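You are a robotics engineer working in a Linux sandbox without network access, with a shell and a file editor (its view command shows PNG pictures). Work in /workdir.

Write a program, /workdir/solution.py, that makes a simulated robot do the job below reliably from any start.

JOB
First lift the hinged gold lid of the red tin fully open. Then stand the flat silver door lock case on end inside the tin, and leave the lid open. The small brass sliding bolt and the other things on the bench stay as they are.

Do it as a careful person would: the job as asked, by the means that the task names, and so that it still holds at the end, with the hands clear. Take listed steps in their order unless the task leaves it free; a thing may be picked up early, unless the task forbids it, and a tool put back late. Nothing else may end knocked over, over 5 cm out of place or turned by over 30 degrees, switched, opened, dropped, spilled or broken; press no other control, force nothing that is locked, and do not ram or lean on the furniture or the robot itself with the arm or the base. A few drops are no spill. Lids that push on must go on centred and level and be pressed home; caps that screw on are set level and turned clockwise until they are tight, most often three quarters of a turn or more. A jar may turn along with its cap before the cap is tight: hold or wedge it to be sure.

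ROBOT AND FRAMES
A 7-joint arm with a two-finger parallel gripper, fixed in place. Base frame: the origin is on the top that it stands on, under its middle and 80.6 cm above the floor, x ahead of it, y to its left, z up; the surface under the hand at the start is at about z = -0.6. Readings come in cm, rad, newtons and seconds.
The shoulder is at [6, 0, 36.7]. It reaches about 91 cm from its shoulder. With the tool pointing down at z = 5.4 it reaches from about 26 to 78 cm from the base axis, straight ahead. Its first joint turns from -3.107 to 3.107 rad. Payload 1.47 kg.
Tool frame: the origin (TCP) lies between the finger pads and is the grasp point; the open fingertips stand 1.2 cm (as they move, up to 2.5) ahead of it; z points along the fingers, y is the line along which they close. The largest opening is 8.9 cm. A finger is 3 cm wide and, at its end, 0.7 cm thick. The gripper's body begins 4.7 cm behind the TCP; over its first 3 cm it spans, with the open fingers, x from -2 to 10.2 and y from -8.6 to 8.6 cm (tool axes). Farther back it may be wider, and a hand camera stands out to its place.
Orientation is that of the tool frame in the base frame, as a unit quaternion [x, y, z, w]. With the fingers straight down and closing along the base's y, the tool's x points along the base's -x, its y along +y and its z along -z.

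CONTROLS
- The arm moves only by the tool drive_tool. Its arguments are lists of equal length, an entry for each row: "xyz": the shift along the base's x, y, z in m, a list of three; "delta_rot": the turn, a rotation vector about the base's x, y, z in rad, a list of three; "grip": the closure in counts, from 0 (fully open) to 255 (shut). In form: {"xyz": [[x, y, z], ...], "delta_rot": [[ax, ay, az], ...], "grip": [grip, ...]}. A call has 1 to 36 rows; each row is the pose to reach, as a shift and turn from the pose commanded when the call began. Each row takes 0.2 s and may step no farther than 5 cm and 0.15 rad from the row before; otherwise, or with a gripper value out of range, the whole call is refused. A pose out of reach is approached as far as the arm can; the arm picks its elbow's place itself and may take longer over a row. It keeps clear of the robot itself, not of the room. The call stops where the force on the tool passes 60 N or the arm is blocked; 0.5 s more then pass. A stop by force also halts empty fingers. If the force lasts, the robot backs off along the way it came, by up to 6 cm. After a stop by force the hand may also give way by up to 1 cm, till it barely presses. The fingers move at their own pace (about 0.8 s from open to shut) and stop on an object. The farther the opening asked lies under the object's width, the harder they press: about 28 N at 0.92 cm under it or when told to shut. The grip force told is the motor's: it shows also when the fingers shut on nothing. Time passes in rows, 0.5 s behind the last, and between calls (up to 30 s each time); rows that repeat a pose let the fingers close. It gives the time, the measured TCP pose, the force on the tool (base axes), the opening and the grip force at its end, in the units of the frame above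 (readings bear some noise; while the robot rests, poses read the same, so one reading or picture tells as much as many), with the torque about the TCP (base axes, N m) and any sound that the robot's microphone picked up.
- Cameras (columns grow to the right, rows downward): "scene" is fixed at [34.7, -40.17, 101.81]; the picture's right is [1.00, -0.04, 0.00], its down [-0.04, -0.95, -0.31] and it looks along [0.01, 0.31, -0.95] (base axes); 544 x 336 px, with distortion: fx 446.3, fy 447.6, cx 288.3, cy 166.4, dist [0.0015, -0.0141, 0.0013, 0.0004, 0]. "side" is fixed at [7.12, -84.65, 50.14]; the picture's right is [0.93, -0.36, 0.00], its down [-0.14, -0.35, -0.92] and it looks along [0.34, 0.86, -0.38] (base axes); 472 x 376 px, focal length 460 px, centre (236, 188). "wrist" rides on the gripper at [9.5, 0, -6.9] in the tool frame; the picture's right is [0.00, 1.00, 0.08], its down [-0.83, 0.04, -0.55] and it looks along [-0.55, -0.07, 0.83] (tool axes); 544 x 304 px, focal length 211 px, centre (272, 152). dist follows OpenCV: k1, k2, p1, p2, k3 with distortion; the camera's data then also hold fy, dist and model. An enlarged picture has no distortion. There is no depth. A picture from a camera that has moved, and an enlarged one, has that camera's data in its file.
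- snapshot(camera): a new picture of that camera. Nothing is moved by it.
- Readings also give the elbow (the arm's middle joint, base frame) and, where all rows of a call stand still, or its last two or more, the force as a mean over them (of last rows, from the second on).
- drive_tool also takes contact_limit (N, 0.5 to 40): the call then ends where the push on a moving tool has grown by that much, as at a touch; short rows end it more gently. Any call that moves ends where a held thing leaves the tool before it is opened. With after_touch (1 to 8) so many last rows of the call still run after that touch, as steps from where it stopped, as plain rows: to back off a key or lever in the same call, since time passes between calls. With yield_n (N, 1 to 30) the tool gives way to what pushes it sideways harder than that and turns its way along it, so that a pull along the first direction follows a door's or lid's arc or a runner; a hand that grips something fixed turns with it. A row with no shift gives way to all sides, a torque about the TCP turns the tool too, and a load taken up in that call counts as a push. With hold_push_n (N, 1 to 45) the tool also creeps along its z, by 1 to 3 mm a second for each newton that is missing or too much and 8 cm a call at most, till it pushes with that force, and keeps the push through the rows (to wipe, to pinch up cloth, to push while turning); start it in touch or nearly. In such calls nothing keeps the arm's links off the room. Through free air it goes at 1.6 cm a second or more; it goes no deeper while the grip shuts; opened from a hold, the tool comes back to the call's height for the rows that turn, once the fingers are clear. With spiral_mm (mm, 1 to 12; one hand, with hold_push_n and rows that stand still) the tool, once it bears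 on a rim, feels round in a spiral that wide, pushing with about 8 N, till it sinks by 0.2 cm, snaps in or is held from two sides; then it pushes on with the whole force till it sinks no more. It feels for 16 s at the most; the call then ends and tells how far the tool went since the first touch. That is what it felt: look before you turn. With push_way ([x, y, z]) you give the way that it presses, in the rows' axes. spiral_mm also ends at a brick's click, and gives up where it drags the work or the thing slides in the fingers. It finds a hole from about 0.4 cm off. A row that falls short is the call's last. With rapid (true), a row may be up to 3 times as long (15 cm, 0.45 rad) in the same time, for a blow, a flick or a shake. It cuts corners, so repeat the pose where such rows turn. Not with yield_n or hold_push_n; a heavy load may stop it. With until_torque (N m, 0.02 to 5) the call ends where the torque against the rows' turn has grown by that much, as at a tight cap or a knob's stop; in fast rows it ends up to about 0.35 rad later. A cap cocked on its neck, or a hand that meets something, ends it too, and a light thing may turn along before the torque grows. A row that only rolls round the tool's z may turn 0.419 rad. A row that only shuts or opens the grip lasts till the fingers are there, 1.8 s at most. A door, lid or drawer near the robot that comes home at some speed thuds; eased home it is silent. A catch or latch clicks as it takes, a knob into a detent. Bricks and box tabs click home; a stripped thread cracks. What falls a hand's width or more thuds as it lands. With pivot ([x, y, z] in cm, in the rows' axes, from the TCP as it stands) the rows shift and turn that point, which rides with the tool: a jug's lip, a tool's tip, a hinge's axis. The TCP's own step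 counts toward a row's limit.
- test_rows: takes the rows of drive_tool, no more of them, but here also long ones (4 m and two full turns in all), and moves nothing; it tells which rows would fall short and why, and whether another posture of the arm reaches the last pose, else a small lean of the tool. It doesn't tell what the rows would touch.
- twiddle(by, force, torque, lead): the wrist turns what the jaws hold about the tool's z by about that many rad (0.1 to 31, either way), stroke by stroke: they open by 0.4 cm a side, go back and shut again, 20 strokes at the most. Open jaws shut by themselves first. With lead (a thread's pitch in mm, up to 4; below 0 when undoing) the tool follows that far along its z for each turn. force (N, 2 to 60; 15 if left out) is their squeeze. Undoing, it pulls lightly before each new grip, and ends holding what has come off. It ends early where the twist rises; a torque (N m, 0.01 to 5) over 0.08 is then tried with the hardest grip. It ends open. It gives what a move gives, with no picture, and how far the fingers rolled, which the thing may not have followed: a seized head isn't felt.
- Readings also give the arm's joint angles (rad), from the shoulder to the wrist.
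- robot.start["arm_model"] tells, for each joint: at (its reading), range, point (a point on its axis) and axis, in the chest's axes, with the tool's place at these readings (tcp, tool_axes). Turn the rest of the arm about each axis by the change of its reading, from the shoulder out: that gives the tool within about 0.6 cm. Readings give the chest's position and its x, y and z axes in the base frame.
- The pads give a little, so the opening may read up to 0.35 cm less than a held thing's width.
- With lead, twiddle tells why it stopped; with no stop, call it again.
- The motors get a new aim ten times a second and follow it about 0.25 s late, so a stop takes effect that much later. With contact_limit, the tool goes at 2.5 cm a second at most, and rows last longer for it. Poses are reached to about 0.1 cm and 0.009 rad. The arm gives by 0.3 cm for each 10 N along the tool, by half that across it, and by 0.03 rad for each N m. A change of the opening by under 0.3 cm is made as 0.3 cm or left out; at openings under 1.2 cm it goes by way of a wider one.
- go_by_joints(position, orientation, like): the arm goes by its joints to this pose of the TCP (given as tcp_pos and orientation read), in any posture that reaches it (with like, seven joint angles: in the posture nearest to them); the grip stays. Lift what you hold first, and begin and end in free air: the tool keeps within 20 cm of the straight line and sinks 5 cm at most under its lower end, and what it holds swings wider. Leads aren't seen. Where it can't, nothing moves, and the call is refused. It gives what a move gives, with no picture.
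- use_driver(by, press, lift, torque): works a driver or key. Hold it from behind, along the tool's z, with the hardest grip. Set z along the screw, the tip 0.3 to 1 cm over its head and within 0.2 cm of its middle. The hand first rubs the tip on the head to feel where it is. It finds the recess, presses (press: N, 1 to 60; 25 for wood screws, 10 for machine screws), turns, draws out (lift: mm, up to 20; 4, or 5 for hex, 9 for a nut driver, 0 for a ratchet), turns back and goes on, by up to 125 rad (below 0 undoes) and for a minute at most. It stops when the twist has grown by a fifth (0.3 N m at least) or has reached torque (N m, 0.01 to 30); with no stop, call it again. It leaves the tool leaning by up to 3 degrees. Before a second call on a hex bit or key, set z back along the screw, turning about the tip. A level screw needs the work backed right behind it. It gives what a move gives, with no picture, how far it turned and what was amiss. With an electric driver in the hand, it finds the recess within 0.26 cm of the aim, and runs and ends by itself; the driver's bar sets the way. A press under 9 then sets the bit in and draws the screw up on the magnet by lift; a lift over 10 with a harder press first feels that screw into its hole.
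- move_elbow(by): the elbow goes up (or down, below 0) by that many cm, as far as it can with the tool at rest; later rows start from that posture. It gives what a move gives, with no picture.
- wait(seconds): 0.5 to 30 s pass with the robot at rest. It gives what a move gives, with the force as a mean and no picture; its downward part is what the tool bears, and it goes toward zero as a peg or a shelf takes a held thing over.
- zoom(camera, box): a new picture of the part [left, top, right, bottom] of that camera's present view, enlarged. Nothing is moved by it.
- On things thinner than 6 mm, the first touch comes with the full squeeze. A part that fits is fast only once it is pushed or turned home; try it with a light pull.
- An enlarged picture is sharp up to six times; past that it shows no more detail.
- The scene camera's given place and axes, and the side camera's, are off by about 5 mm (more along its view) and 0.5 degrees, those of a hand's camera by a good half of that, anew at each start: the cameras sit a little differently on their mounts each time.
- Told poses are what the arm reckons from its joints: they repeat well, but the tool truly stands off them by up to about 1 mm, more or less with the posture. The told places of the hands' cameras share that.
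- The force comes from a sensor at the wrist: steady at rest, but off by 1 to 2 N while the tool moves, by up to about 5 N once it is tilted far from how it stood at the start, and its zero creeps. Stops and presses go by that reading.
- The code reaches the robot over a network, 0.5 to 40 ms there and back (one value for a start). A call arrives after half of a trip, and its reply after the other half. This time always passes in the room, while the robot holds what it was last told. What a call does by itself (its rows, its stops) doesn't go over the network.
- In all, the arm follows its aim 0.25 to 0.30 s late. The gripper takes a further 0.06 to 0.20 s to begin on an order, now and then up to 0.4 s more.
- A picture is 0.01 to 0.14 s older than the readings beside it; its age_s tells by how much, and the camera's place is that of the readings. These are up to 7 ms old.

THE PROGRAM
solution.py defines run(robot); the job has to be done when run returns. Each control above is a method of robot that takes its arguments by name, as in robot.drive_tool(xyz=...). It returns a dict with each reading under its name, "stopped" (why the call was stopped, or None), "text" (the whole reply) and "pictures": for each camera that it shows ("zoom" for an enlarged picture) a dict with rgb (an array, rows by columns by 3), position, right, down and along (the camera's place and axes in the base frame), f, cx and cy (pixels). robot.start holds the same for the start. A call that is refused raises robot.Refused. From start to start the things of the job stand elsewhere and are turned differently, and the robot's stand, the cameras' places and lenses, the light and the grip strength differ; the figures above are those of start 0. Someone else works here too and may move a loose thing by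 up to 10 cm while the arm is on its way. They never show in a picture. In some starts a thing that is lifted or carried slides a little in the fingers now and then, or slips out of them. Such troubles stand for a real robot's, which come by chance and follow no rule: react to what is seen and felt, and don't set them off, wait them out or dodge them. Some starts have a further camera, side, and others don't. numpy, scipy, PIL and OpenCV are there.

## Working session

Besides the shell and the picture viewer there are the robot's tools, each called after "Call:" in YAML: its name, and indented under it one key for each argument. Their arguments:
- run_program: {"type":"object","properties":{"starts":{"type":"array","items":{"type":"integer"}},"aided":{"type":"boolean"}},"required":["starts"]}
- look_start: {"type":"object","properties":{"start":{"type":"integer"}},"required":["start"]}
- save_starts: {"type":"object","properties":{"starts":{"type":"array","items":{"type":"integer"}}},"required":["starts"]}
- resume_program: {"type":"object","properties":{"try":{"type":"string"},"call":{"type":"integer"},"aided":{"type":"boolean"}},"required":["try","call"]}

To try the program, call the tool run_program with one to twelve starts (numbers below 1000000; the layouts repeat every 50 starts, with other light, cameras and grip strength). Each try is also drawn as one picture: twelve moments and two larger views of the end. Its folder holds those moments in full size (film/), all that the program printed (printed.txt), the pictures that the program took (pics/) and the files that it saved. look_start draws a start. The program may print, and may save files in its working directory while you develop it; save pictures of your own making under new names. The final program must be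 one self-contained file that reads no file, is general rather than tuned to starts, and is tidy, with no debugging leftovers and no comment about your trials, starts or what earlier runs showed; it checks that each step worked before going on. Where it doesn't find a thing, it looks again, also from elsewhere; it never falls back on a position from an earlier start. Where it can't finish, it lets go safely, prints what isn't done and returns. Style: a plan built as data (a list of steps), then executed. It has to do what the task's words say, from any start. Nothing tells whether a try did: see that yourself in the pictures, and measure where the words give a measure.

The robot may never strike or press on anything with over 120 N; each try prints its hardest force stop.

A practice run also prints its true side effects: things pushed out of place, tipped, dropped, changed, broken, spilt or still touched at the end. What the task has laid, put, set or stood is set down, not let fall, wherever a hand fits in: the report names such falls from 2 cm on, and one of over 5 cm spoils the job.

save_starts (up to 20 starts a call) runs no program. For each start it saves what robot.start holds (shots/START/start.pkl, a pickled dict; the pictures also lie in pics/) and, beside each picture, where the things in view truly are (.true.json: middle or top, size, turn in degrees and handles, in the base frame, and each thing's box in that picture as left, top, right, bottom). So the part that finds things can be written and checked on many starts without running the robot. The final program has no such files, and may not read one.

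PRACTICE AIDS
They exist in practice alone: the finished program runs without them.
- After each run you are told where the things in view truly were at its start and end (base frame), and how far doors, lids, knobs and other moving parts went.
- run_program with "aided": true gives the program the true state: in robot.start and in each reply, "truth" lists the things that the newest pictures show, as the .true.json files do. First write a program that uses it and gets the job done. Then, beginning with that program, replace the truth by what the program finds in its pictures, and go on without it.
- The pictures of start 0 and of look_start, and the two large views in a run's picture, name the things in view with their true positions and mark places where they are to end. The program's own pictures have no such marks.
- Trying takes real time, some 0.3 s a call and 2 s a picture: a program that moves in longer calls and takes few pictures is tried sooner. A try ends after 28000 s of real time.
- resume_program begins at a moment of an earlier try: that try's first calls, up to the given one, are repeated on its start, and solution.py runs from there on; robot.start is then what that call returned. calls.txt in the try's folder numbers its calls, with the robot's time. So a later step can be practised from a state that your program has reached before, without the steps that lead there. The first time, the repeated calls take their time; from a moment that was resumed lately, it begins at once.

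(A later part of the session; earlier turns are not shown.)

View /workdir/slips049.png

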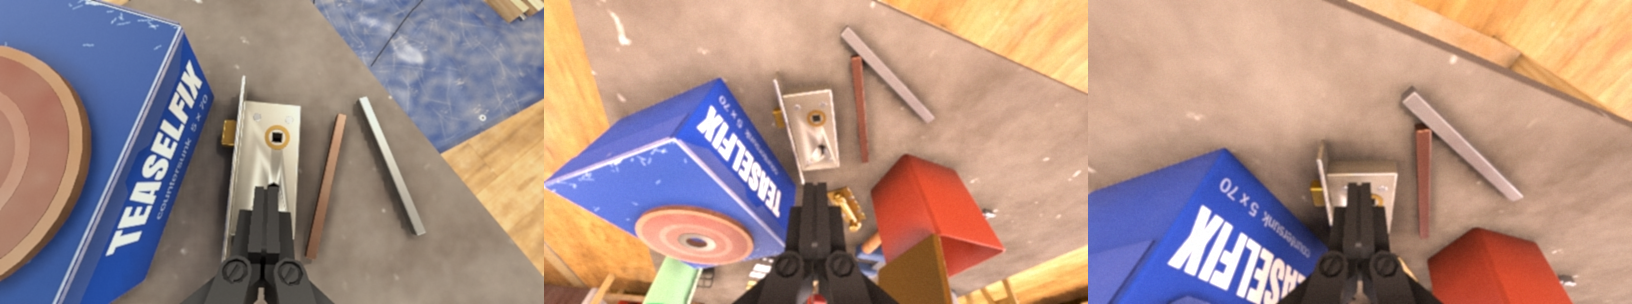

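Call:
run_program:
  starts: [701,705,708,714,721,722,725,729,734,737,741,747]

```text
start 701: the program ran to its end; ended at 366 s after 231 calls; force stops 0; side effects: none; picture: runs/050_start701/film.png
truly, at the start (base frame, cm): spiced caddy lid middle [11.9, -53.4, 12.4], turned to 6.7 degrees (shut 0.0, open 105.0); lock case middle [51.1, -48.8, 0.8], turned -49.0 degrees; bolt knob middle [34.8, -37.5, 1.1], slid to -0.0 (shut 0.0, open 3.2); barrel bolt middle [34.6, -38.0, 0.7], turned -112.0 degrees; blue clamp jaw middle [30.4, -28.1, 0.7], slid to -3.5 (shut -3.5, open 11.0)
truly, at the end (base frame, cm): spiced caddy lid middle [18.7, -53.8, 16.2], turned to 103.9 degrees (shut 0.0, open 105.0); lock case middle [12.4, -52.0, 7.7], turned -94.0 degrees; inside of the spiced caddy top [12.5, -53.5, -0.1], turned -93.0 degrees; lock latch middle [12.4, -55.1, 5.1], slid to -0.0 (shut 0.0, open 1.1); spiced tea caddy middle [12.5, -53.5, 5.5], turned -93.0 degrees; digital caliper middle [19.1, -34.9, 0.2], turned -77.0 degrees; caliper jaw middle [19.0, -28.6, 0.4], slid to -0.0 (shut 0.0, open 11.0); bolt knob middle [34.8, -37.5, 1.1], slid to -0.0 (shut 0.0, open 3.2); barrel bolt middle [34.6, -38.0, 0.7], turned -112.0 degrees; blue clamp jaw middle [30.4, -28.1, 0.7], slid to -3.5 (shut -3.5, open 11.0); sliding clamp middle [29.4, -29.7, 0.7], turned -89.0 degrees
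truly, parts that move: spiced caddy lid turns from 0 (shut) to 105 (open) degrees: 6.7 at the start, 6.6 to 105 on the way, 103.9 at the end; bolt knob slides from 0 (shut) to 32 (open) mm: -0 at the start, -0 to -0 on the way, -0 at the end; blue clamp jaw slides from -35 (shut) to 110 (open) mm: -35 at the start, -35 to -35 on the way, -35 at the end; gauge fence slides from 0 (shut) to 85 (open) mm: 0 at the start, 0 to 0 on the way, 0 at the end; strap hinge leaf turns from 0 (shut) to 175 (open) degrees: -0 at the start, -0 to -0 on the way, -0 at the end; steel butt hinge leaf turns from 0 (shut) to 175 (open) degrees: -0 at the start, -0 to -0 on the way, -0 at the end; bevel tongue turns from 0 (shut) to 90 (open) degrees: 0 at the start, 0 to 0 on the way, 0 at the end; red clamp jaw slides from -35 (shut) to 110 (open) mm: -35 at the start, -35 to -35 on the way, -35 at the end
Could not pick up the lock case: the lock case is not where it was
Could not pick up the lock case: the lock case does not sit in the fingers as it should
Done: the lid is open and the lock case stands in the tin.

start 705: the program ran to its end; ended at 239 s after 151 calls; force stops 0; side effects: none; picture: runs/050_start705/film.png
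truly, at the start (base frame, cm): spiced caddy lid middle [61.4, -31.9, 13.9], turned to 11.9 degrees (shut 0.0, open 105.0); lock case middle [73.1, -15.7, 1.2], turned -4.0 degrees; sliding clamp middle [45.4, -14.5, 1.0], turned -50.0 degrees; blue clamp jaw middle [45.2, -12.4, 1.0], slid to -3.63 (shut -3.6, open 11.4); caliper jaw middle [37.2, -22.1, 0.7], slid to -0.0 (shut 0.0, open 11.0); top leg of the rule middle [22.7, -3.4, 1.1], turned to 0.0 degrees (shut 0.0, open 180.0); third leg of the rule middle [22.7, -3.4, 0.8], turned to 0.0 degrees (shut 0.0, open 180.0); digital caliper middle [41.4, -26.7, 0.5], turned -36.0 degrees; second leg of the rule middle [22.7, -3.4, 0.5], turned to 0.0 degrees (shut 0.0, open 180.0); folding rule middle [22.7, -3.4, 0.1], turned -50.0 degrees; bolt knob middle [53.9, -10.9, 1.3], slid to -0.0 (shut 0.0, open 3.0); red clamp jaw middle [29.2, 6.5, 1.0], slid to -3.63 (shut -3.6, open 11.4); pencil gauge middle [50.4, 1.7, 1.8], turned -38.0 degrees; gauge fence middle [52.6, 0.0, 1.9], slid to 0.0 (shut 0.0, open 7.4)
truly, at the end (base frame, cm): spiced caddy lid middle [61.2, -38.6, 17.4], turned to 105.0 degrees (shut 0.0, open 105.0); lock case middle [63.0, -31.6, 8.5], turned -180.0 degrees; inside of the spiced caddy top [61.3, -31.9, 0.2], turned 179.0 degrees; lock latch middle [59.8, -31.9, 5.7], slid to -0.0 (shut 0.0, open 1.2); spiced tea caddy middle [61.3, -31.9, 6.2], turned 179.0 degrees; bolt knob middle [53.9, -10.9, 1.3], slid to -0.0 (shut 0.0, open 3.0); door spindle middle [74.4, -21.1, 0.4], turned -6.0 degrees; barrel bolt middle [54.0, -11.4, 0.9], turned -75.0 degrees; door spindle middle [76.0, -26.1, 0.4], turned 17.0 degrees; blue clamp jaw middle [45.2, -12.4, 1.0], slid to -3.63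 (shut -3.6, open 11.4); digital caliper middle [41.4, -26.7, 0.5], turned -36.0 degrees; grinding disc middle [73.9, 1.2, 9.8], turned -24.0 degrees; caliper jaw middle [37.2, -22.1, 0.7], slid to -0.0 (shut 0.0, open 11.0); sliding clamp middle [45.4, -14.5, 1.0], turned -50.0 degrees; large screw box middle [75.1, -0.7, 4.7], turned -46.0 degrees; gauge fence middle [52.6, 0.0, 1.9], slid to 0.0 (shut 0.0, open 7.4)
truly, parts that move: spiced caddy lid turns from 0 (shut) to 105 (open) degrees: 11.9 at the start, 11.9 to 105 on the way, 105 at the end; blue clamp jaw slides from -36 (shut) to 114 (open) mm: -36.3 at the start, -36.3 to -36.3 on the way, -36.3 at the end; caliper jaw slides from 0 (shut) to 110 (open) mm: -0 at the start, -0 to -0 on the way, -0 at the end; top leg of the rule turns from 0 (shut) to 180 (open) degrees: 0 at the start, 0 to 0 on the way, 0 at the end; third leg of the rule turns from 0 (shut) to 180 (open) degrees: 0 at the start, 0 to 0 on the way, 0 at the end; second leg of the rule turns from 0 (shut) to 180 (open) degrees: 0 at the start, 0 to 0 on the way, 0 at the end; bolt knob slides from 0 (shut) to 30 (open) mm: -0 at the start, -0 to -0 on the way, -0 at the end; red clamp jaw slides from -36 (shut) to 114 (open) mm: -36.3 at the start, -36.3 to -36.3 on the way, -36.3 at the end
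Done: the lid is open and the lock case stands in the tin.

start 708: the program ran to its end; ended at 273 s after 182 calls; force stops 0; side effects: none; picture: runs/050_start708/film.png
truly, at the start (base frame, cm): spiced caddy lid middle [13.2, -57.6, 11.7], turned to -0.0 degrees (shut 0.0, open 105.0); lock case middle [43.8, -56.5, 1.1], turned -48.0 degrees; spiced tea caddy middle [13.3, -57.6, 5.6], turned -137.0 degrees; digital caliper middle [13.0, -38.1, 0.5], turned -83.0 degrees; caliper jaw middle [13.5, -31.9, 0.7], slid to -0.0 (shut 0.0, open 11.0); blue clamp jaw middle [25.1, -35.3, 1.0], slid to -3.62 (shut -3.6, open 11.4); sliding clamp middle [23.9, -36.9, 1.0], turned -93.0 degrees; bolt knob middle [30.7, -48.9, 1.4], slid to -0.0 (shut 0.0, open 3.2); barrel bolt middle [30.8, -49.4, 0.9], turned -80.0 degrees; gauge fence middle [32.4, -30.6, 2.2], slid to 0.0 (shut 0.0, open 8.6)
truly, at the end (base frame, cm): spiced caddy lid middle [18.0, -62.5, 15.9], turned to 105.0 degrees (shut 0.0, open 105.0); lock case middle [14.7, -56.9, 7.6], turned -139.0 degrees; inside of the spiced caddy top [13.8, -58.0, 0.2], turned -137.0 degrees; spiced tea caddy middle [13.8, -58.0, 5.6], turned -137.0 degrees; lock latch middle [12.7, -59.2, 5.2], slid to -0.0 (shut 0.0, open 1.1); bolt knob middle [30.7, -48.9, 1.4], slid to -0.0 (shut 0.0, open 3.2); barrel bolt middle [30.8, -49.4, 0.9], turned -80.0 degrees; digital caliper middle [13.0, -38.1, 0.5], turned -83.0 degrees; blue clamp jaw middle [25.1, -35.3, 1.0], slid to -3.62 (shut -3.6, open 11.4); caliper jaw middle [13.5, -31.9, 0.7], slid to -0.0 (shut 0.0, open 11.0); sliding clamp middle [23.9, -36.9, 1.0], turned -93.0 degrees; gauge fence middle [32.4, -30.6, 2.2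], slid to 0.0 (shut 0.0, open 8.6); door spindle middle [39.3, -60.7, 0.4], turned -54.0 degrees; pencil gauge middle [32.6, -27.4, 2.1], turned -93.0 degrees; door spindle middle [38.4, -66.1, 0.4], turned -18.0 degrees; strap hinge leaf middle [40.8, -30.7, 0.2], turned to -0.0 degrees (shut 0.0, open 175.0)
truly, parts that move: spiced caddy lid turns from 0 (shut) to 105 (open) degrees: -0 at the start, -0 to 105 on the way, 105 at the end; caliper jaw slides from 0 (shut) to 110 (open) mm: -0 at the start, -0 to -0 on the way, -0 at the end; blue clamp jaw slides from -36 (shut) to 114 (open) mm: -36.2 at the start, -36.2 to -36.2 on the way, -36.2 at the end; bolt knob slides from 0 (shut) to 32 (open) mm: -0 at the start, -0 to -0 on the way, -0 at the end; gauge fence slides from 0 (shut) to 86 (open) mm: 0 at the start, 0 to 0 on the way, 0 at the end; strap hinge leaf turns from 0 (shut) to 175 (open) degrees: -0 at the start, -0 to -0 on the way, -0 at the end; steel butt hinge leaf turns from 0 (shut) to 175 (open) degrees: -0 at the start, -0 to -0 on the way, -0 at the end; bevel tongue turns from 0 (shut) to 90 (open) degrees: 0 at the start, 0 to 0 on the way, 0 at the end
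Done: the lid is open and the lock case stands in the tin.

start 714: the program ran to its end; ended at 236 s after 154 calls; force stops 0; side effects: none; picture: runs/050_start714/film.png
truly, at the start (base frame, cm): spiced caddy lid middle [13.2, -56.0, 12.1], turned to -0.0 degrees (shut 0.0, open 105.0); lock case middle [43.2, -54.3, 1.1], turned -50.0 degrees; gauge fence middle [32.3, -25.6, 2.0], slid to 0.0 (shut 0.0, open 7.9); grinding disc middle [55.9, -41.9, 8.9], turned -79.0 degrees; pencil gauge middle [33.4, -22.9, 2.0], turned -113.0 degrees; bolt knob middle [36.1, -39.9, 1.2], slid to -0.0 (shut 0.0, open 2.8); blue clamp jaw middle [24.5, -32.0, 0.9], slid to -3.31 (shut -3.3, open 10.4); masking film roll middle [53.8, -18.4, 6.7], turned -70.0 degrees; barrel bolt middle [36.5, -40.2, 0.8], turned -35.0 degrees; sliding clamp middle [23.4, -33.5, 0.9], turned -93.0 degrees
truly, at the end (base frame, cm): spiced caddy lid middle [7.3, -59.1, 16.5], turned to 104.1 degrees (shut 0.0, open 105.0); lock case middle [13.5, -57.5, 8.0], turned 117.0 degrees; inside of the spiced caddy top [12.8, -56.1, 0.2], turned 119.0 degrees; lock latch middle [11.8, -55.0, 5.4], slid to -0.0 (shut 0.0, open 1.1); spiced tea caddy middle [12.8, -56.1, 5.8], turned 119.0 degrees; digital caliper middle [8.9, -37.4, 0.5], turned -116.0 degrees; caliper jaw middle [12.7, -32.5, 0.7], slid to -0.0 (shut 0.0, open 11.0); door spindle middle [37.5, -63.2, 0.4], turned -14.0 degrees; door spindle middle [39.3, -57.5, 0.4], turned -53.0 degrees; blue clamp jaw middle [24.5, -32.0, 0.9], slid to -3.31 (shut -3.3, open 10.4); bolt knob middle [36.1, -39.9, 1.2], slid to -0.0 (shut 0.0, open 2.8); barrel bolt middle [36.5, -40.2, 0.8], turned -35.0 degrees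; sliding clamp middle [23.4, -33.5, 0.9], turned -93.0 degrees; gauge fence middle [32.3, -25.6, 2.0], slid to 0.0 (shut 0.0, open 7.9)
truly, parts that move: spiced caddy lid turns from 0 (shut) to 105 (open) degrees: -0 at the start, -0 to 104.8 on the way, 104.1 at the end; gauge fence slides from 0 (shut) to 79 (open) mm: 0 at the start, 0 to 0 on the way, 0 at the end; bolt knob slides from 0 (shut) to 28 (open) mm: -0 at the start, -0 to -0 on the way, -0 at the end; blue clamp jaw slides from -33 (shut) to 104 (open) mm: -33.1 at the start, -33.1 to -33.1 on the way, -33.1 at the end; strap hinge leaf turns from 0 (shut) to 175 (open) degrees: -0 at the start, -0 to -0 on the way, -0 at the end; bevel tongue turns from 0 (shut) to 90 (open) degrees: 0 at the start, 0 to 0 on the way, 0 at the end; steel butt hinge leaf turns from 0 (shut) to 175 (open) degrees: -0 at the start, -0 to -0 on the way, -0 at the end; red clamp jaw slides from -33 (shut) to 104 (open) mm: -33.1 at the start, -33.1 to -33.1 on the way, -33.1 at the end
Done: the lid is open and the lock case stands in the tin.

start 721: the program ran to its end; ended at 338 s after 222 calls; force stops 0; side effects: none; picture: runs/050_start721/film.png
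truly, at the start (base frame, cm): spiced caddy lid middle [76.0, 10.1, 11.5], turned to 9.0 degrees (shut 0.0, open 105.0); lock case middle [70.5, 46.5, 0.1], turned 37.0 degrees; inside of the spiced caddy top [76.0, 10.1, -0.8], turned -18.0 degrees; pencil gauge middle [36.9, 35.8, 1.0], turned 0.0 degrees; gauge fence middle [39.9, 35.8, 1.1], slid to 0.0 (shut 0.0, open 8.0); grinding disc middle [55.4, 52.4, 7.7], turned 64.0 degrees; strap hinge middle [41.9, 43.2, -0.8], turned 0.0 degrees; steel butt hinge leaf middle [30.9, 43.6, -0.8], turned to -0.0 degrees (shut 0.0, open 175.0); masking film roll middle [33.8, 60.7, 6.2], turned -1.0 degrees; bevel tongue middle [22.3, 32.5, 1.1], turned to 0.0 degrees (shut 0.0, open 90.0); steel butt hinge middle [27.5, 44.6, -0.8], turned -16.0 degrees; strap hinge leaf middle [48.4, 43.2, -0.8], turned to -0.0 degrees (shut 0.0, open 175.0); sliding clamp middle [50.2, 25.7, 0.1], turned -1.0 degrees; sliding bevel middle [22.4, 32.4, -0.1], turned -15.0 degrees; blue clamp jaw middle [48.5, 26.8, 0.1], slid to -3.64 (shut -3.6, open 11.4); red clamp jaw middle [25.5, 25.9, 0.1], slid to -3.64 (shut -3.6, open 11.4)
truly, at the end (base frame, cm): spiced caddy lid middle [77.7, 16.2, 15.0], turned to 105.0 degrees (shut 0.0, open 105.0); lock case middle [74.5, 11.1, 6.8], turned -40.0 degrees; inside of the spiced caddy top [75.8, 10.4, -0.8], turned -18.0 degrees; lock latch middle [77.2, 10.0, 4.2], slid to -0.0 (shut 0.0, open 1.1); spiced tea caddy middle [75.8, 10.4, 4.7], turned -18.0 degrees; digital caliper middle [54.8, 11.6, -0.5], turned -31.0 degrees; caliper jaw middle [50.2, 15.9, -0.3], slid to -0.0 (shut 0.0, open 11.0); blue clamp jaw middle [48.5, 26.8, 0.1], slid to -3.64 (shut -3.6, open 11.4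); bolt knob middle [57.9, 38.0, 0.2], slid to -0.0 (shut 0.0, open 2.9); sliding clamp middle [50.2, 25.7, 0.1], turned -1.0 degrees; barrel bolt middle [58.4, 38.0, -0.1], turned -3.0 degrees; door spindle middle [79.3, 41.2, -0.6], turned 76.0 degrees; door spindle middle [73.7, 42.4, -0.6], turned 39.0 degrees
truly, parts that move: spiced caddy lid turns from 0 (shut) to 105 (open) degrees: 9 at the start, 8.8 to 105 on the way, 105 at the end; gauge fence slides from 0 (shut) to 80 (open) mm: 0 at the start, 0 to 0 on the way, 0 at the end; steel butt hinge leaf turns from 0 (shut) to 175 (open) degrees: -0 at the start, -0 to -0 on the way, -0 at the end; bevel tongue turns from 0 (shut) to 90 (open) degrees: 0 at the start, 0 to 0 on the way, 0 at the end; strap hinge leaf turns from 0 (shut) to 175 (open) degrees: -0 at the start, -0 to -0 on the way, -0 at the end; blue clamp jaw slides from -36 (shut) to 114 (open) mm: -36.4 at the start, -36.4 to -36.4 on the way, -36.4 at the end; red clamp jaw slides from -36 (shut) to 114 (open) mm: -36.4 at the start, -36.4 to -36.4 on the way, -36.4 at the end; caliper jaw slides from 0 (shut) to 110 (open) mm: -0 at the start, -0 to -0 on the way, -0 at the end
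Could not pick up the lock case: the lock case does not sit in the fingers as it should
Done: the lid is open and the lock case stands in the tin.

start 722: the program ran to its end; ended at 284 s after 188 calls; force stops 0; side effects: none; picture: runs/050_start722/film.png
truly, at the start (base frame, cm): spiced caddy lid middle [1.9, -40.7, 12.1], turned to -0.0 degrees (shut 0.0, open 105.0); lock case middle [41.1, -57.5, 0.9], turned -56.0 degrees
truly, at the end (base frame, cm): spiced caddy lid middle [1.4, -34.1, 16.6], turned to 105.0 degrees (shut 0.0, open 105.0); lock case middle [1.8, -40.8, 7.1], turned 6.0 degrees; inside of the spiced caddy top [2.1, -40.5, 0.0], turned 6.0 degrees; lock latch middle [5.2, -40.2, 5.2], slid to 0.2 (shut 0.0, open 1.1); spiced tea caddy middle [2.1, -40.5, 5.7], turned 6.0 degrees; digital caliper middle [12.0, -39.7, 0.3], turned -89.0 degrees; caliper jaw middle [13.2, -33.6, 0.5], slid to -0.0 (shut 0.0, open 11.0); blue clamp jaw middle [23.6, -34.4, 0.7], slid to -3.39 (shut -3.4, open 10.7); bolt knob middle [29.0, -46.7, 1.0], slid to -0.0 (shut 0.0, open 2.8); sliding clamp middle [22.4, -35.9, 0.7], turned -96.0 degrees; barrel bolt middle [28.8, -47.2, 0.6], turned -114.0 degrees; gauge fence middle [30.9, -31.4, 1.9], slid to 0.0 (shut 0.0, open 8.2); pencil gauge middle [32.9, -29.0, 1.8], turned -130.0 degrees; door spindle middle [37.3, -60.6, 0.2], turned -55.0 degrees
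truly, parts that move: spiced caddy lid turns from 0 (shut) to 105 (open) degrees: -0 at the start, -0 to 105 on the way, 105 at the end; gauge fence slides from 0 (shut) to 82 (open) mm: 0 at the start, 0 to 0 on the way, 0 at the end; blue clamp jaw slides from -34 (shut) to 107 (open) mm: -33.9 at the start, -33.9 to -33.9 on the way, -33.9 at the end; steel butt hinge leaf turns from 0 (shut) to 175 (open) degrees: -0 at the start, -0 to -0 on the way, -0 at the end; strap hinge leaf turns from 0 (shut) to 175 (open) degrees: -0 at the start, -0 to -0 on the way, -0 at the end; bolt knob slides from 0 (shut) to 28 (open) mm: -0 at the start, -0 to -0 on the way, -0 at the end; bevel tongue turns from 0 (shut) to 90 (open) degrees: 0 at the start, 0 to 0 on the way, 0 at the end; red clamp jaw slides from -34 (shut) to 107 (open) mm: -33.9 at the start, -33.9 to -33.9 on the way, -33.9 at the end
Done: the lid is open and the lock case stands in the tin.

start 725: the program ran to its end; ended at 271 s after 182 calls; force stops 0; side effects: none; picture: runs/050_start725/film.png
truly, at the start (base frame, cm): spiced caddy lid middle [34.0, -52.2, 12.7], turned to 5.7 degrees (shut 0.0, open 105.0); lock case middle [51.7, -47.4, 0.8], turned -47.0 degrees; spiced tea caddy middle [34.1, -52.2, 5.7], turned -141.0 degrees
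truly, at the end (base frame, cm): spiced caddy lid middle [38.0, -57.2, 16.7], turned to 104.6 degrees (shut 0.0, open 105.0); lock case middle [34.1, -51.9, 7.1], turned -141.0 degrees; inside of the spiced caddy top [33.9, -52.1, -0.2], turned -141.0 degrees; spiced tea caddy middle [33.9, -52.1, 5.7], turned -141.0 degrees; bolt knob middle [39.8, -34.4, 0.9], slid to -0.0 (shut 0.0, open 3.0); lock latch middle [31.6, -54.4, 5.2], slid to 0.18 (shut 0.0, open 1.2); barrel bolt middle [39.8, -34.9, 0.5], turned -86.0 degrees; blue clamp jaw middle [29.5, -30.3, 0.6], slid to -3.38 (shut -3.4, open 10.6); gauge fence middle [37.6, -21.7, 1.7], slid to 0.0 (shut 0.0, open 8.1); sliding clamp middle [28.7, -32.0, 0.6], turned -79.0 degrees; door spindle middle [48.1, -51.3, 0.0], turned -44.0 degrees; grinding disc middle [62.7, -33.6, 8.4], turned -69.0 degrees; pencil gauge middle [37.8, -18.7, 1.7], turned -93.0 degrees; door spindle middle [47.3, -57.9, 0.0], turned -7.0 degrees; large screw box middle [62.2, -35.8, 3.9], turned -91.0 degrees; digital caliper middle [15.3, -33.4, 0.1], turned -59.0 degrees
truly, parts that move: spiced caddy lid turns from 0 (shut) to 105 (open) degrees: 5.7 at the start, 4.8 to 105 on the way, 104.6 at the end; blue clamp jaw slides from -34 (shut) to 106 (open) mm: -33.8 at the start, -33.8 to -33.8 on the way, -33.8 at the end; bolt knob slides from 0 (shut) to 30 (open) mm: -0 at the start, -0 to -0 on the way, -0 at the end; gauge fence slides from 0 (shut) to 81 (open) mm: 0 at the start, 0 to 0 on the way, 0 at the end; strap hinge leaf turns from 0 (shut) to 175 (open) degrees: -0 at the start, -0 to -0 on the way, -0 at the end; steel butt hinge leaf turns from 0 (shut) to 175 (open) degrees: -0 at the start, -0 to -0 on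 the way, -0 at the end; bevel tongue turns from 0 (shut) to 90 (open) degrees: 0 at the start, 0 to 0 on the way, 0 at the end; red clamp jaw slides from -34 (shut) to 106 (open) mm: -33.8 at the start, -33.8 to -33.8 on the way, -33.8 at the end
Done: the lid is open and the lock case stands in the tin.

start 729: the program ran to its end; ended at 247 s after 154 calls; force stops 0; side effects: none; picture: runs/050_start729/film.png
truly, at the start (base frame, cm): spiced caddy lid middle [9.3, -50.2, 11.9], turned to -0.0 degrees (shut 0.0, open 105.0); lock case middle [43.6, -49.4, 0.2], turned -55.0 degrees; blue clamp jaw middle [25.0, -28.1, 0.1], slid to -3.63 (shut -3.6, open 11.4); bolt knob middle [33.9, -35.2, 0.3], slid to -0.0 (shut 0.0, open 3.1); gauge fence middle [32.3, -22.8, 1.0], slid to 0.0 (shut 0.0, open 7.5); sliding clamp middle [23.8, -29.7, 0.1], turned -92.0 degrees; barrel bolt middle [34.1, -35.8, 0.0], turned -76.0 degrees; pencil gauge middle [32.4, -20.0, 0.9], turned -92.0 degrees; grinding disc middle [55.1, -36.6, 7.8], turned -72.0 degrees; digital caliper middle [10.6, -36.1, -0.5], turned -61.0 degrees; spiced tea caddy middle [9.4, -50.3, 5.2], turned -126.0 degrees; strap hinge leaf middle [39.8, -21.6, -0.8], turned to -0.0 degrees (shut 0.0, open 175.0); caliper jaw middle [8.7, -30.1, -0.2], slid to -0.0 (shut 0.0, open 11.0)
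truly, at the end (base frame, cm): spiced caddy lid middle [14.6, -54.2, 16.5], turned to 105.0 degrees (shut 0.0, open 105.0); lock case middle [9.5, -49.8, 6.6], turned -128.0 degrees; inside of the spiced caddy top [9.3, -50.0, -0.7], turned -128.0 degrees; spiced tea caddy middle [9.3, -50.0, 5.2], turned -128.0 degrees; lock latch middle [7.5, -52.8, 4.7], slid to 0.22 (shut 0.0, open 1.2); digital caliper middle [10.6, -36.1, -0.5], turned -61.0 degrees; caliper jaw middle [8.7, -30.1, -0.2], slid to -0.0 (shut 0.0, open 11.0); blue clamp jaw middle [25.0, -28.1, 0.1], slid to -3.63 (shut -3.6, open 11.4); bolt knob middle [33.9, -35.2, 0.3], slid to -0.0 (shut 0.0, open 3.1); sliding clamp middle [23.8, -29.7, 0.1], turned -92.0 degrees; barrel bolt middle [34.1, -35.8, 0.0], turned -76.0 degrees; door spindle middle [39.5, -52.3, -0.5], turned -54.0 degrees; gauge fence middle [32.3, -22.8, 1.0], slid to 0.0 (shut 0.0, open 7.5); door spindle middle [38.6, -58.0, -0.5], turned -27.0 degrees; pencil gauge middle [32.4, -20.0, 0.9], turned -92.0 degrees
truly, parts that move: spiced caddy lid turns from 0 (shut) to 105 (open) degrees: -0 at the start, -0 to 105 on the way, 105 at the end; blue clamp jaw slides from -36 (shut) to 114 (open) mm: -36.3 at the start, -36.3 to -36.3 on the way, -36.3 at the end; bolt knob slides from 0 (shut) to 31 (open) mm: -0 at the start, -0 to -0 on the way, -0 at the end; gauge fence slides from 0 (shut) to 75 (open) mm: 0 at the start, 0 to 0 on the way, 0 at the end; strap hinge leaf turns from 0 (shut) to 175 (open) degrees: -0 at the start, -0 to -0 on the way, -0 at the end; caliper jaw slides from 0 (shut) to 110 (open) mm: -0 at the start, -0 to -0 on the way, -0 at the end; steel butt hinge leaf turns from 0 (shut) to 175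 (open) degrees: -0 at the start, -0 to -0 on the way, -0 at the end; bevel tongue turns from 0 (shut) to 90 (open) degrees: 0 at the start, 0 to 0 on the way, 0 at the end
Done: the lid is open and the lock case stands in the tin.

start 734: the program ran to its end; ended at 289 s after 185 calls; force stops 0; side effects: none; picture: runs/050_start734/film.png
truly, at the start (base frame, cm): spiced caddy lid middle [70.2, 11.3, 10.4], turned to -0.0 degrees (shut 0.0, open 105.0); lock case middle [68.0, 48.7, 0.3], turned 46.0 degrees; caliper jaw middle [45.0, 19.0, 0.0], slid to -0.0 (shut 0.0, open 11.0); top leg of the rule middle [26.2, 16.2, 0.4], turned to 0.0 degrees (shut 0.0, open 180.0); third leg of the rule middle [26.2, 16.2, 0.1], turned to 0.0 degrees (shut 0.0, open 180.0); digital caliper middle [51.2, 17.9, -0.2], turned 2.0 degrees; second leg of the rule middle [26.2, 16.2, -0.2], turned to 0.0 degrees (shut 0.0, open 180.0); folding rule middle [26.2, 16.2, -0.6], turned 2.0 degrees; sliding clamp middle [50.7, 28.7, 0.3], turned 10.0 degrees; blue clamp jaw middle [48.8, 29.5, 0.3], slid to -3.64 (shut -3.6, open 11.4)
truly, at the end (base frame, cm): spiced caddy lid middle [64.8, 14.6, 14.3], turned to 104.9 degrees (shut 0.0, open 105.0); lock case middle [69.2, 11.4, 5.8], turned -32.0 degrees; lock latch middle [72.0, 10.0, 4.2], slid to 0.16 (shut 0.0, open 1.0); spiced tea caddy middle [69.7, 11.6, 4.6], turned 58.0 degrees; digital caliper middle [51.2, 17.9, -0.2], turned 2.0 degrees; caliper jaw middle [45.0, 19.0, 0.0], slid to -0.0 (shut 0.0, open 11.0); blue clamp jaw middle [48.8, 29.5, 0.3], slid to -3.64 (shut -3.6, open 11.4); bolt knob middle [57.5, 34.4, 0.5], slid to -0.0 (shut 0.0, open 2.9); barrel bolt middle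 [58.0, 34.2, 0.2], turned -13.0 degrees; sliding clamp middle [50.7, 28.7, 0.3], turned 10.0 degrees
truly, parts that move: spiced caddy lid turns from 0 (shut) to 105 (open) degrees: -0 at the start, -0 to 105 on the way, 104.9 at the end; caliper jaw slides from 0 (shut) to 110 (open) mm: -0 at the start, -0 to -0 on the way, -0 at the end; top leg of the rule turns from 0 (shut) to 180 (open) degrees: 0 at the start, 0 to 0 on the way, 0 at the end; third leg of the rule turns from 0 (shut) to 180 (open) degrees: 0 at the start, 0 to 0 on the way, 0 at the end; second leg of the rule turns from 0 (shut) to 180 (open) degrees: 0 at the start, 0 to 0 on the way, 0 at the end; blue clamp jaw slides from -36 (shut) to 114 (open) mm: -36.4 at the start, -36.4 to -36.4 on the way, -36.4 at the end; bolt knob slides from 0 (shut) to 29 (open) mm: -0 at the start, -0 to -0 on the way, -0 at the end; gauge fence slides from 0 (shut) to 75 (open) mm: 0 at the start, 0 to 0 on the way, 0 at the end
Could not pick up the lock case: the lock case is not where it was
Done: the lid is open and the lock case stands in the tin.

start 737: the program ran to its end; ended at 390 s after 244 calls; force stops 0; side effects: none; picture: runs/050_start737/film.png
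truly, at the start (base frame, cm): spiced caddy lid middle [67.4, -45.4, 10.1], turned to -0.0 degrees (shut 0.0, open 105.0); lock case middle [83.3, -25.1, 0.0], turned 2.0 degrees; inside of the spiced caddy top [67.4, -45.5, -0.8], turned -167.0 degrees; top leg of the rule middle [31.4, -12.9, 0.3], turned to 0.0 degrees (shut 0.0, open 180.0); red clamp jaw middle [37.9, -5.4, 0.0], slid to -3.34 (shut -3.3, open 10.5); sliding clamp middle [38.2, -7.2, 0.0], turned -50.0 degrees
truly, at the end (base frame, cm): spiced caddy lid middle [68.2, -51.3, 14.0], turned to 105.0 degrees (shut 0.0, open 105.0); lock case middle [67.6, -45.5, 5.7], turned -176.0 degrees; inside of the spiced caddy top [67.2, -45.6, -0.8], turned -170.0 degrees; lock latch middle [64.4, -46.0, 3.9], slid to 0.01 (shut 0.0, open 1.0); spiced tea caddy middle [67.2, -45.6, 4.3], turned -170.0 degrees; bolt knob middle [65.4, -25.0, 0.3], slid to 0.0 (shut 0.0, open 3.0); barrel bolt middle [65.8, -25.3, -0.1], turned -44.0 degrees; digital caliper middle [47.4, -37.5, -0.5], turned -87.0 degrees; door spindle middle [81.8, -30.8, -0.6], turned 11.0 degrees; caliper jaw middle [48.4, -31.3, -0.3], slid to -0.0 (shut 0.0, open 11.0); door spindle middle [84.7, -36.6, -0.6], turned 34.0 degrees; blue clamp jaw middle [56.2, -21.6, 0.0], slid to -3.34 (shut -3.3, open 10.5); sliding clamp middle [56.7, -23.4, 0.0], turned -41.0 degrees; gauge fence middle [58.6, -13.4, 1.2], slid to 0.0 (shut 0.0, open 8.2); pencil gauge middle [57.0, -10.8, 1.1], turned -57.0 degrees; grinding disc middle [83.4, -7.6, 8.8], turned -25.0 degrees
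truly, parts that move: spiced caddy lid turns from 0 (shut) to 105 (open) degrees: -0 at the start, -0 to 105 on the way, 105 at the end; top leg of the rule turns from 0 (shut) to 180 (open) degrees: 0 at the start, 0 to 0 on the way, 0 at the end; red clamp jaw slides from -33 (shut) to 105 (open) mm: -33.4 at the start, -33.4 to -33.4 on the way, -33.4 at the end; gauge fence slides from 0 (shut) to 82 (open) mm: 0 at the start, 0 to 0 on the way, 0 at the end; blue clamp jaw slides from -33 (shut) to 105 (open) mm: -33.4 at the start, -33.4 to -33.4 on the way, -33.4 at the end; caliper jaw slides from 0 (shut) to 110 (open) mm: -0 at the start, -0 to -0 on the way, -0 at the end; bevel tongue turns from 0 (shut) to 90 (open) degrees: 0 at the start, 0 to 0 on the way, 0 at the end; bolt knob slides from 0 (shut) to 30 (open) mm: 0 at the start, 0 to 0 on the way, 0 at the end
Could not pick up the lock case: the lock case is not where it was
Could not pick up the lock case: there is no room for the hand
Done: the lid is open and the lock case stands in the tin.

start 741: the program ran to its end; ended at 288 s after 196 calls; force stops 0; side effects: none; picture: runs/050_start741/film.png
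truly, at the start (base frame, cm): spiced caddy lid middle [59.0, 9.4, 11.4], turned to -0.0 degrees (shut 0.0, open 105.0); lock case middle [55.8, 51.8, 0.7], turned 43.0 degrees; grinding disc middle [46.8, 59.5, 8.7], turned 59.0 degrees; gauge fence middle [32.5, 42.7, 1.9], slid to 0.0 (shut 0.0, open 8.6); pencil gauge middle [29.6, 41.5, 1.8], turned 23.0 degrees
truly, at the end (base frame, cm): spiced caddy lid middle [52.9, 6.5, 15.6], turned to 105.0 degrees (shut 0.0, open 105.0); lock case middle [58.0, 10.8, 6.7], turned -152.0 degrees; inside of the spiced caddy top [58.3, 9.3, -0.2], turned 118.0 degrees; spiced tea caddy middle [58.3, 9.3, 5.3], turned 118.0 degrees; lock latch middle [55.1, 9.0, 4.9], slid to 0.0 (shut 0.0, open 1.1); digital caliper middle [43.3, 17.6, 0.1], turned 5.0 degrees; caliper jaw middle [37.1, 18.3, 0.4], slid to -0.0 (shut 0.0, open 11.0); blue clamp jaw middle [41.3, 31.7, 0.6], slid to -3.41 (shut -3.4, open 10.7); sliding clamp middle [43.0, 30.8, 0.6], turned 8.0 degrees
truly, parts that move: spiced caddy lid turns from 0 (shut) to 105 (open) degrees: -0 at the start, -0 to 105 on the way, 105 at the end; gauge fence slides from 0 (shut) to 86 (open) mm: 0 at the start, 0 to 0 on the way, 0 at the end; caliper jaw slides from 0 (shut) to 110 (open) mm: -0 at the start, -0 to -0 on the way, -0 at the end; blue clamp jaw slides from -34 (shut) to 107 (open) mm: -34.1 at the start, -34.1 to -34.1 on the way, -34.1 at the end; top leg of the rule turns from 0 (shut) to 180 (open) degrees: 0 at the start, 0 to 0 on the way, 0 at the end; third leg of the rule turns from 0 (shut) to 180 (open) degrees: 0 at the start, 0 to 0 on the way, 0 at the end; second leg of the rule turns from 0 (shut) to 180 (open) degrees: 0 at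 the start, 0 to 0 on the way, 0 at the end; bolt knob slides from 0 (shut) to 31 (open) mm: -0 at the start, -0 to -0 on the way, -0 at the end
Could not open the lid fully: the swing was stopped
Done: the lid is open and the lock case stands in the tin.

start 747: the program ran to its end; ended at 446 s after 270 calls; force stops 0; side effects: none; picture: runs/050_start747/film.png
truly, at the start (base frame, cm): spiced caddy lid middle [12.7, -57.4, 12.6], turned to 11.4 degrees (shut 0.0, open 105.0); lock case middle [46.1, -48.5, 0.3], turned -53.0 degrees; gauge fence middle [36.3, -21.9, 1.3], slid to 0.0 (shut 0.0, open 8.1); grinding disc middle [57.9, -36.3, 8.5], turned -73.0 degrees; pencil gauge middle [37.1, -18.9, 1.2], turned -104.0 degrees; bolt knob middle [38.3, -36.3, 0.5], slid to -0.0 (shut 0.0, open 3.1); blue clamp jaw middle [27.9, -29.0, 0.2], slid to -3.47 (shut -3.5, open 10.9); strap hinge leaf middle [47.5, -23.6, -0.6], turned to -0.0 degrees (shut 0.0, open 175.0); barrel bolt middle [37.9, -36.7, 0.1], turned -137.0 degrees; sliding clamp middle [26.8, -30.6, 0.2], turned -91.0 degrees; strap hinge middle [47.7, -16.4, -0.6], turned -92.0 degrees; large screw box middle [57.2, -38.5, 3.7], turned -95.0 degrees; masking film roll middle [62.2, -13.7, 6.5], turned -93.0 degrees; steel butt hinge leaf middle [42.9, -9.7, -0.6], turned to -0.0 degrees (shut 0.0, open 175.0); backing pad middle [59.4, -22.9, 0.4], turned 114.0 degrees; steel butt hinge middle [45.0, -6.3, -0.6], turned -121.0 degrees
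truly, at the end (base frame, cm): spiced caddy lid middle [6.4, -58.9, 16.0], turned to 105.0 degrees (shut 0.0, open 105.0); lock case middle [12.8, -57.2, 6.5], turned -78.0 degrees; inside of the spiced caddy top [12.7, -57.5, -0.6], turned 102.0 degrees; lock latch middle [13.8, -60.5, 4.6], slid to 0.2 (shut 0.0, open 1.1); spiced tea caddy middle [12.7, -57.5, 5.2], turned 102.0 degrees; door spindle middle [41.0, -57.9, -0.4], turned -18.0 degrees; door spindle middle [42.7, -52.9, -0.4], turned -53.0 degrees; digital caliper middle [13.4, -31.5, -0.3], turned -98.0 degrees; bolt knob middle [38.3, -36.3, 0.5], slid to -0.0 (shut 0.0, open 3.1); barrel bolt middle [37.9, -36.7, 0.1], turned -137.0 degrees; blue clamp jaw middle [27.9, -29.0, 0.2], slid to -3.47 (shut -3.5, open 10.9); caliper jaw middle [15.5, -25.7, -0.1], slid to -0.0 (shut 0.0, open 11.0)
truly, parts that move: spiced caddy lid turns from 0 (shut) to 105 (open) degrees: 11.4 at the start, 10.9 to 105 on the way, 105 at the end; gauge fence slides from 0 (shut) to 81 (open) mm: 0 at the start, 0 to 0 on the way, 0 at the end; bolt knob slides from 0 (shut) to 31 (open) mm: -0 at the start, -0 to -0 on the way, -0 at the end; blue clamp jaw slides from -35 (shut) to 109 (open) mm: -34.7 at the start, -34.7 to -34.7 on the way, -34.7 at the end; strap hinge leaf turns from 0 (shut) to 175 (open) degrees: -0 at the start, -0 to -0 on the way, -0 at the end; steel butt hinge leaf turns from 0 (shut) to 175 (open) degrees: -0 at the start, -0 to -0 on the way, -0 at the end; red clamp jaw slides from -35 (shut) to 109 (open) mm: -34.7 at the start, -34.7 to -34.7 on the way, -34.7 at the end; bevel tongue turns from 0 (shut) to 90 (open) degrees: 0 at the start, 0 to 0 on the way, 0 at the end
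Could not pick up the lock case: the lock case is not where it was
Could not pick up the lock case: the lock case does not sit in the fingers as it should
Could not stand the lock case in the tin: the arm was stopped on its way
Done: the lid is open and the lock case stands in the tin.
```

```bash
cd /workdir; for s in 701 721 747; do ls runs/050_start$s/pics | grep png | sed 's/.png//;s/_wrist/w/;s/_zoom/z/' | tr '\n' ' '; echo; done
```

```text
000_scene 000_side 000w 005w 012w 019w 026w 027z 029z 036z 043z 050w 057z 064z 077w 080w 096z 103z 114w 124z 131z 142w 145w 150w 155w 164z 171z 177z 184z 194w 198w 202w 208w 215w 223w 226w 231w 246z 252z 259z 265z 
000_scene 000_side 000w 005w 013w 020w 027w 034z 041z 049w 050z 058z 065z 078w 081w 096z 103z 114w 117w 122w 133w 142z 149z 156z 162z 173w 176w 180w 190w 198w 206w 213w 216w 221w 236z 243z 249z 255z 
000_scene 000_side 000w 005w 013w 020w 027w 028z 036z 043z 051w 058z 066z 078w 082w 097z 104z 115w 125z 132z 143w 146w 151w 156w 165z 172z 178z 185z 195w 199w 203w 209w 219z 225z 231z 238z 248w 251w 256w 261w 269w 276w 291z 297z 303z 309z 
```

```bash
cd /workdir && sed -n '203,216p' runs/050_start747/calls.txt | tr '\n' ';'; python - <<'E'
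import cv2,numpy as np
fs=['701/pics/155_wrist','721/pics/133_wrist','747/pics/156_wrist','747/pics/178_zoom','747/pics/209_wrist','747/pics/231_zoom']
I=[cv2.resize(cv2.imread('runs/050_start'+f+'.png'),(480,268),interpolation=cv2.INTER_AREA) for f in fs]
for i,f in zip(I,fs):cv2.putText(i,f.replace('/pics/',' '),(5,22),0,.7,(0,255,0),2)
cv2.imwrite('slips050.png',np.vstack([np.hstack(I[:3]),np.hstack(I[3:])]))
import glob
T=[]
for d in sorted(glob.glob('runs/050_*')):
    t=cv2.resize(cv2.imread(sorted(glob.glob(d+'/pics/*.png'))[-1]),(360,201),interpolation=cv2.INTER_AREA)
    cv2.putText(t,d[-3:],(5,22),0,.7,(0,255,0),2);T.append(t)
cv2.imwrite('ends050.png',np.vstack([np.hstack(T[i:i+4]) for i in range(0,12,4)]))
E
```

```text
203 324.2 s wait;204 324.2 s zoom;205 341.9 s drive_tool;206 343.6 s go_by_joints;207 345.2 s go_by_joints;208 346.7 s go_by_joints;209 348.3 s go_by_joints;210 348.3 s test_rows;211 352.5 s drive_tool;212 353.5 s wait;213 353.5 s snapshot;214 355.6 s drive_tool;215 356.6 s wait;216 356.6 s snapshot;
```

View /workdir/slips050.png

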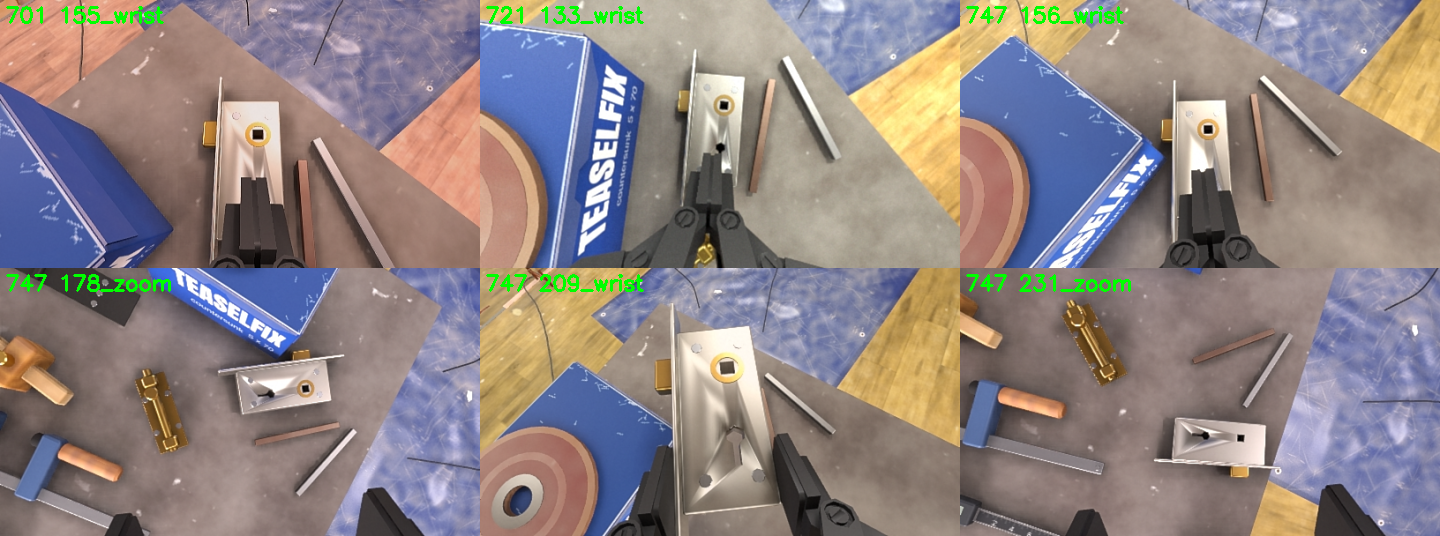

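View /workdir/ends050.png

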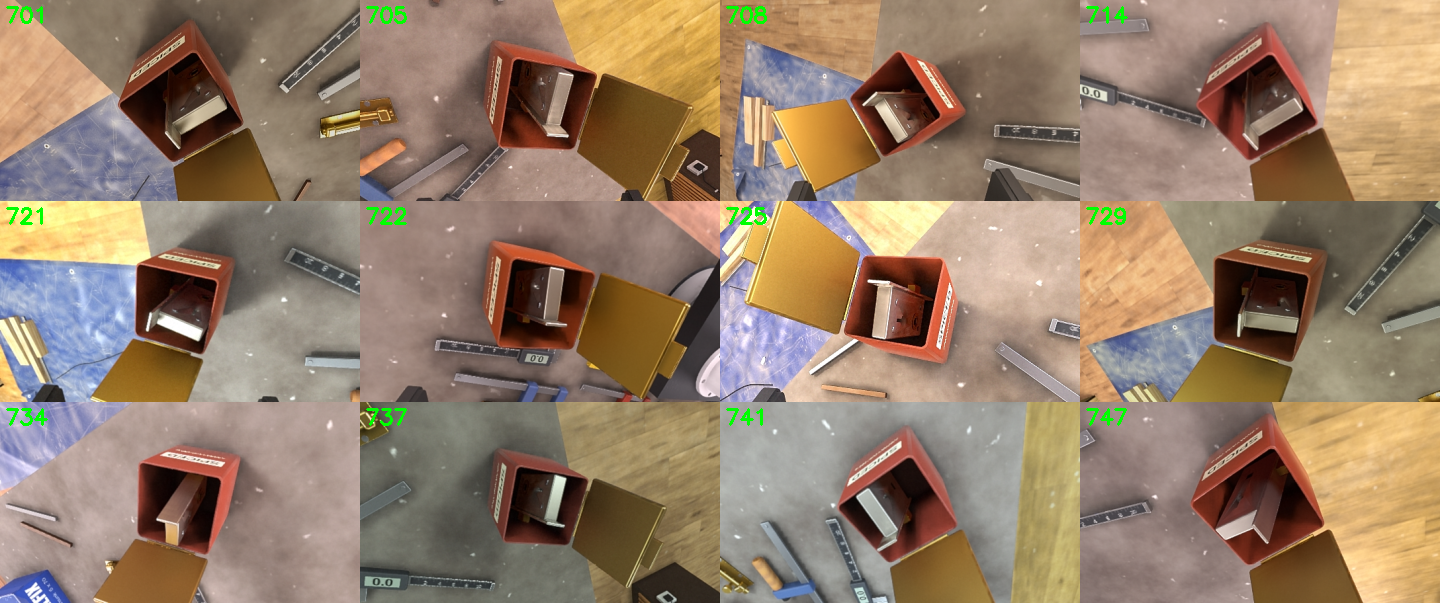

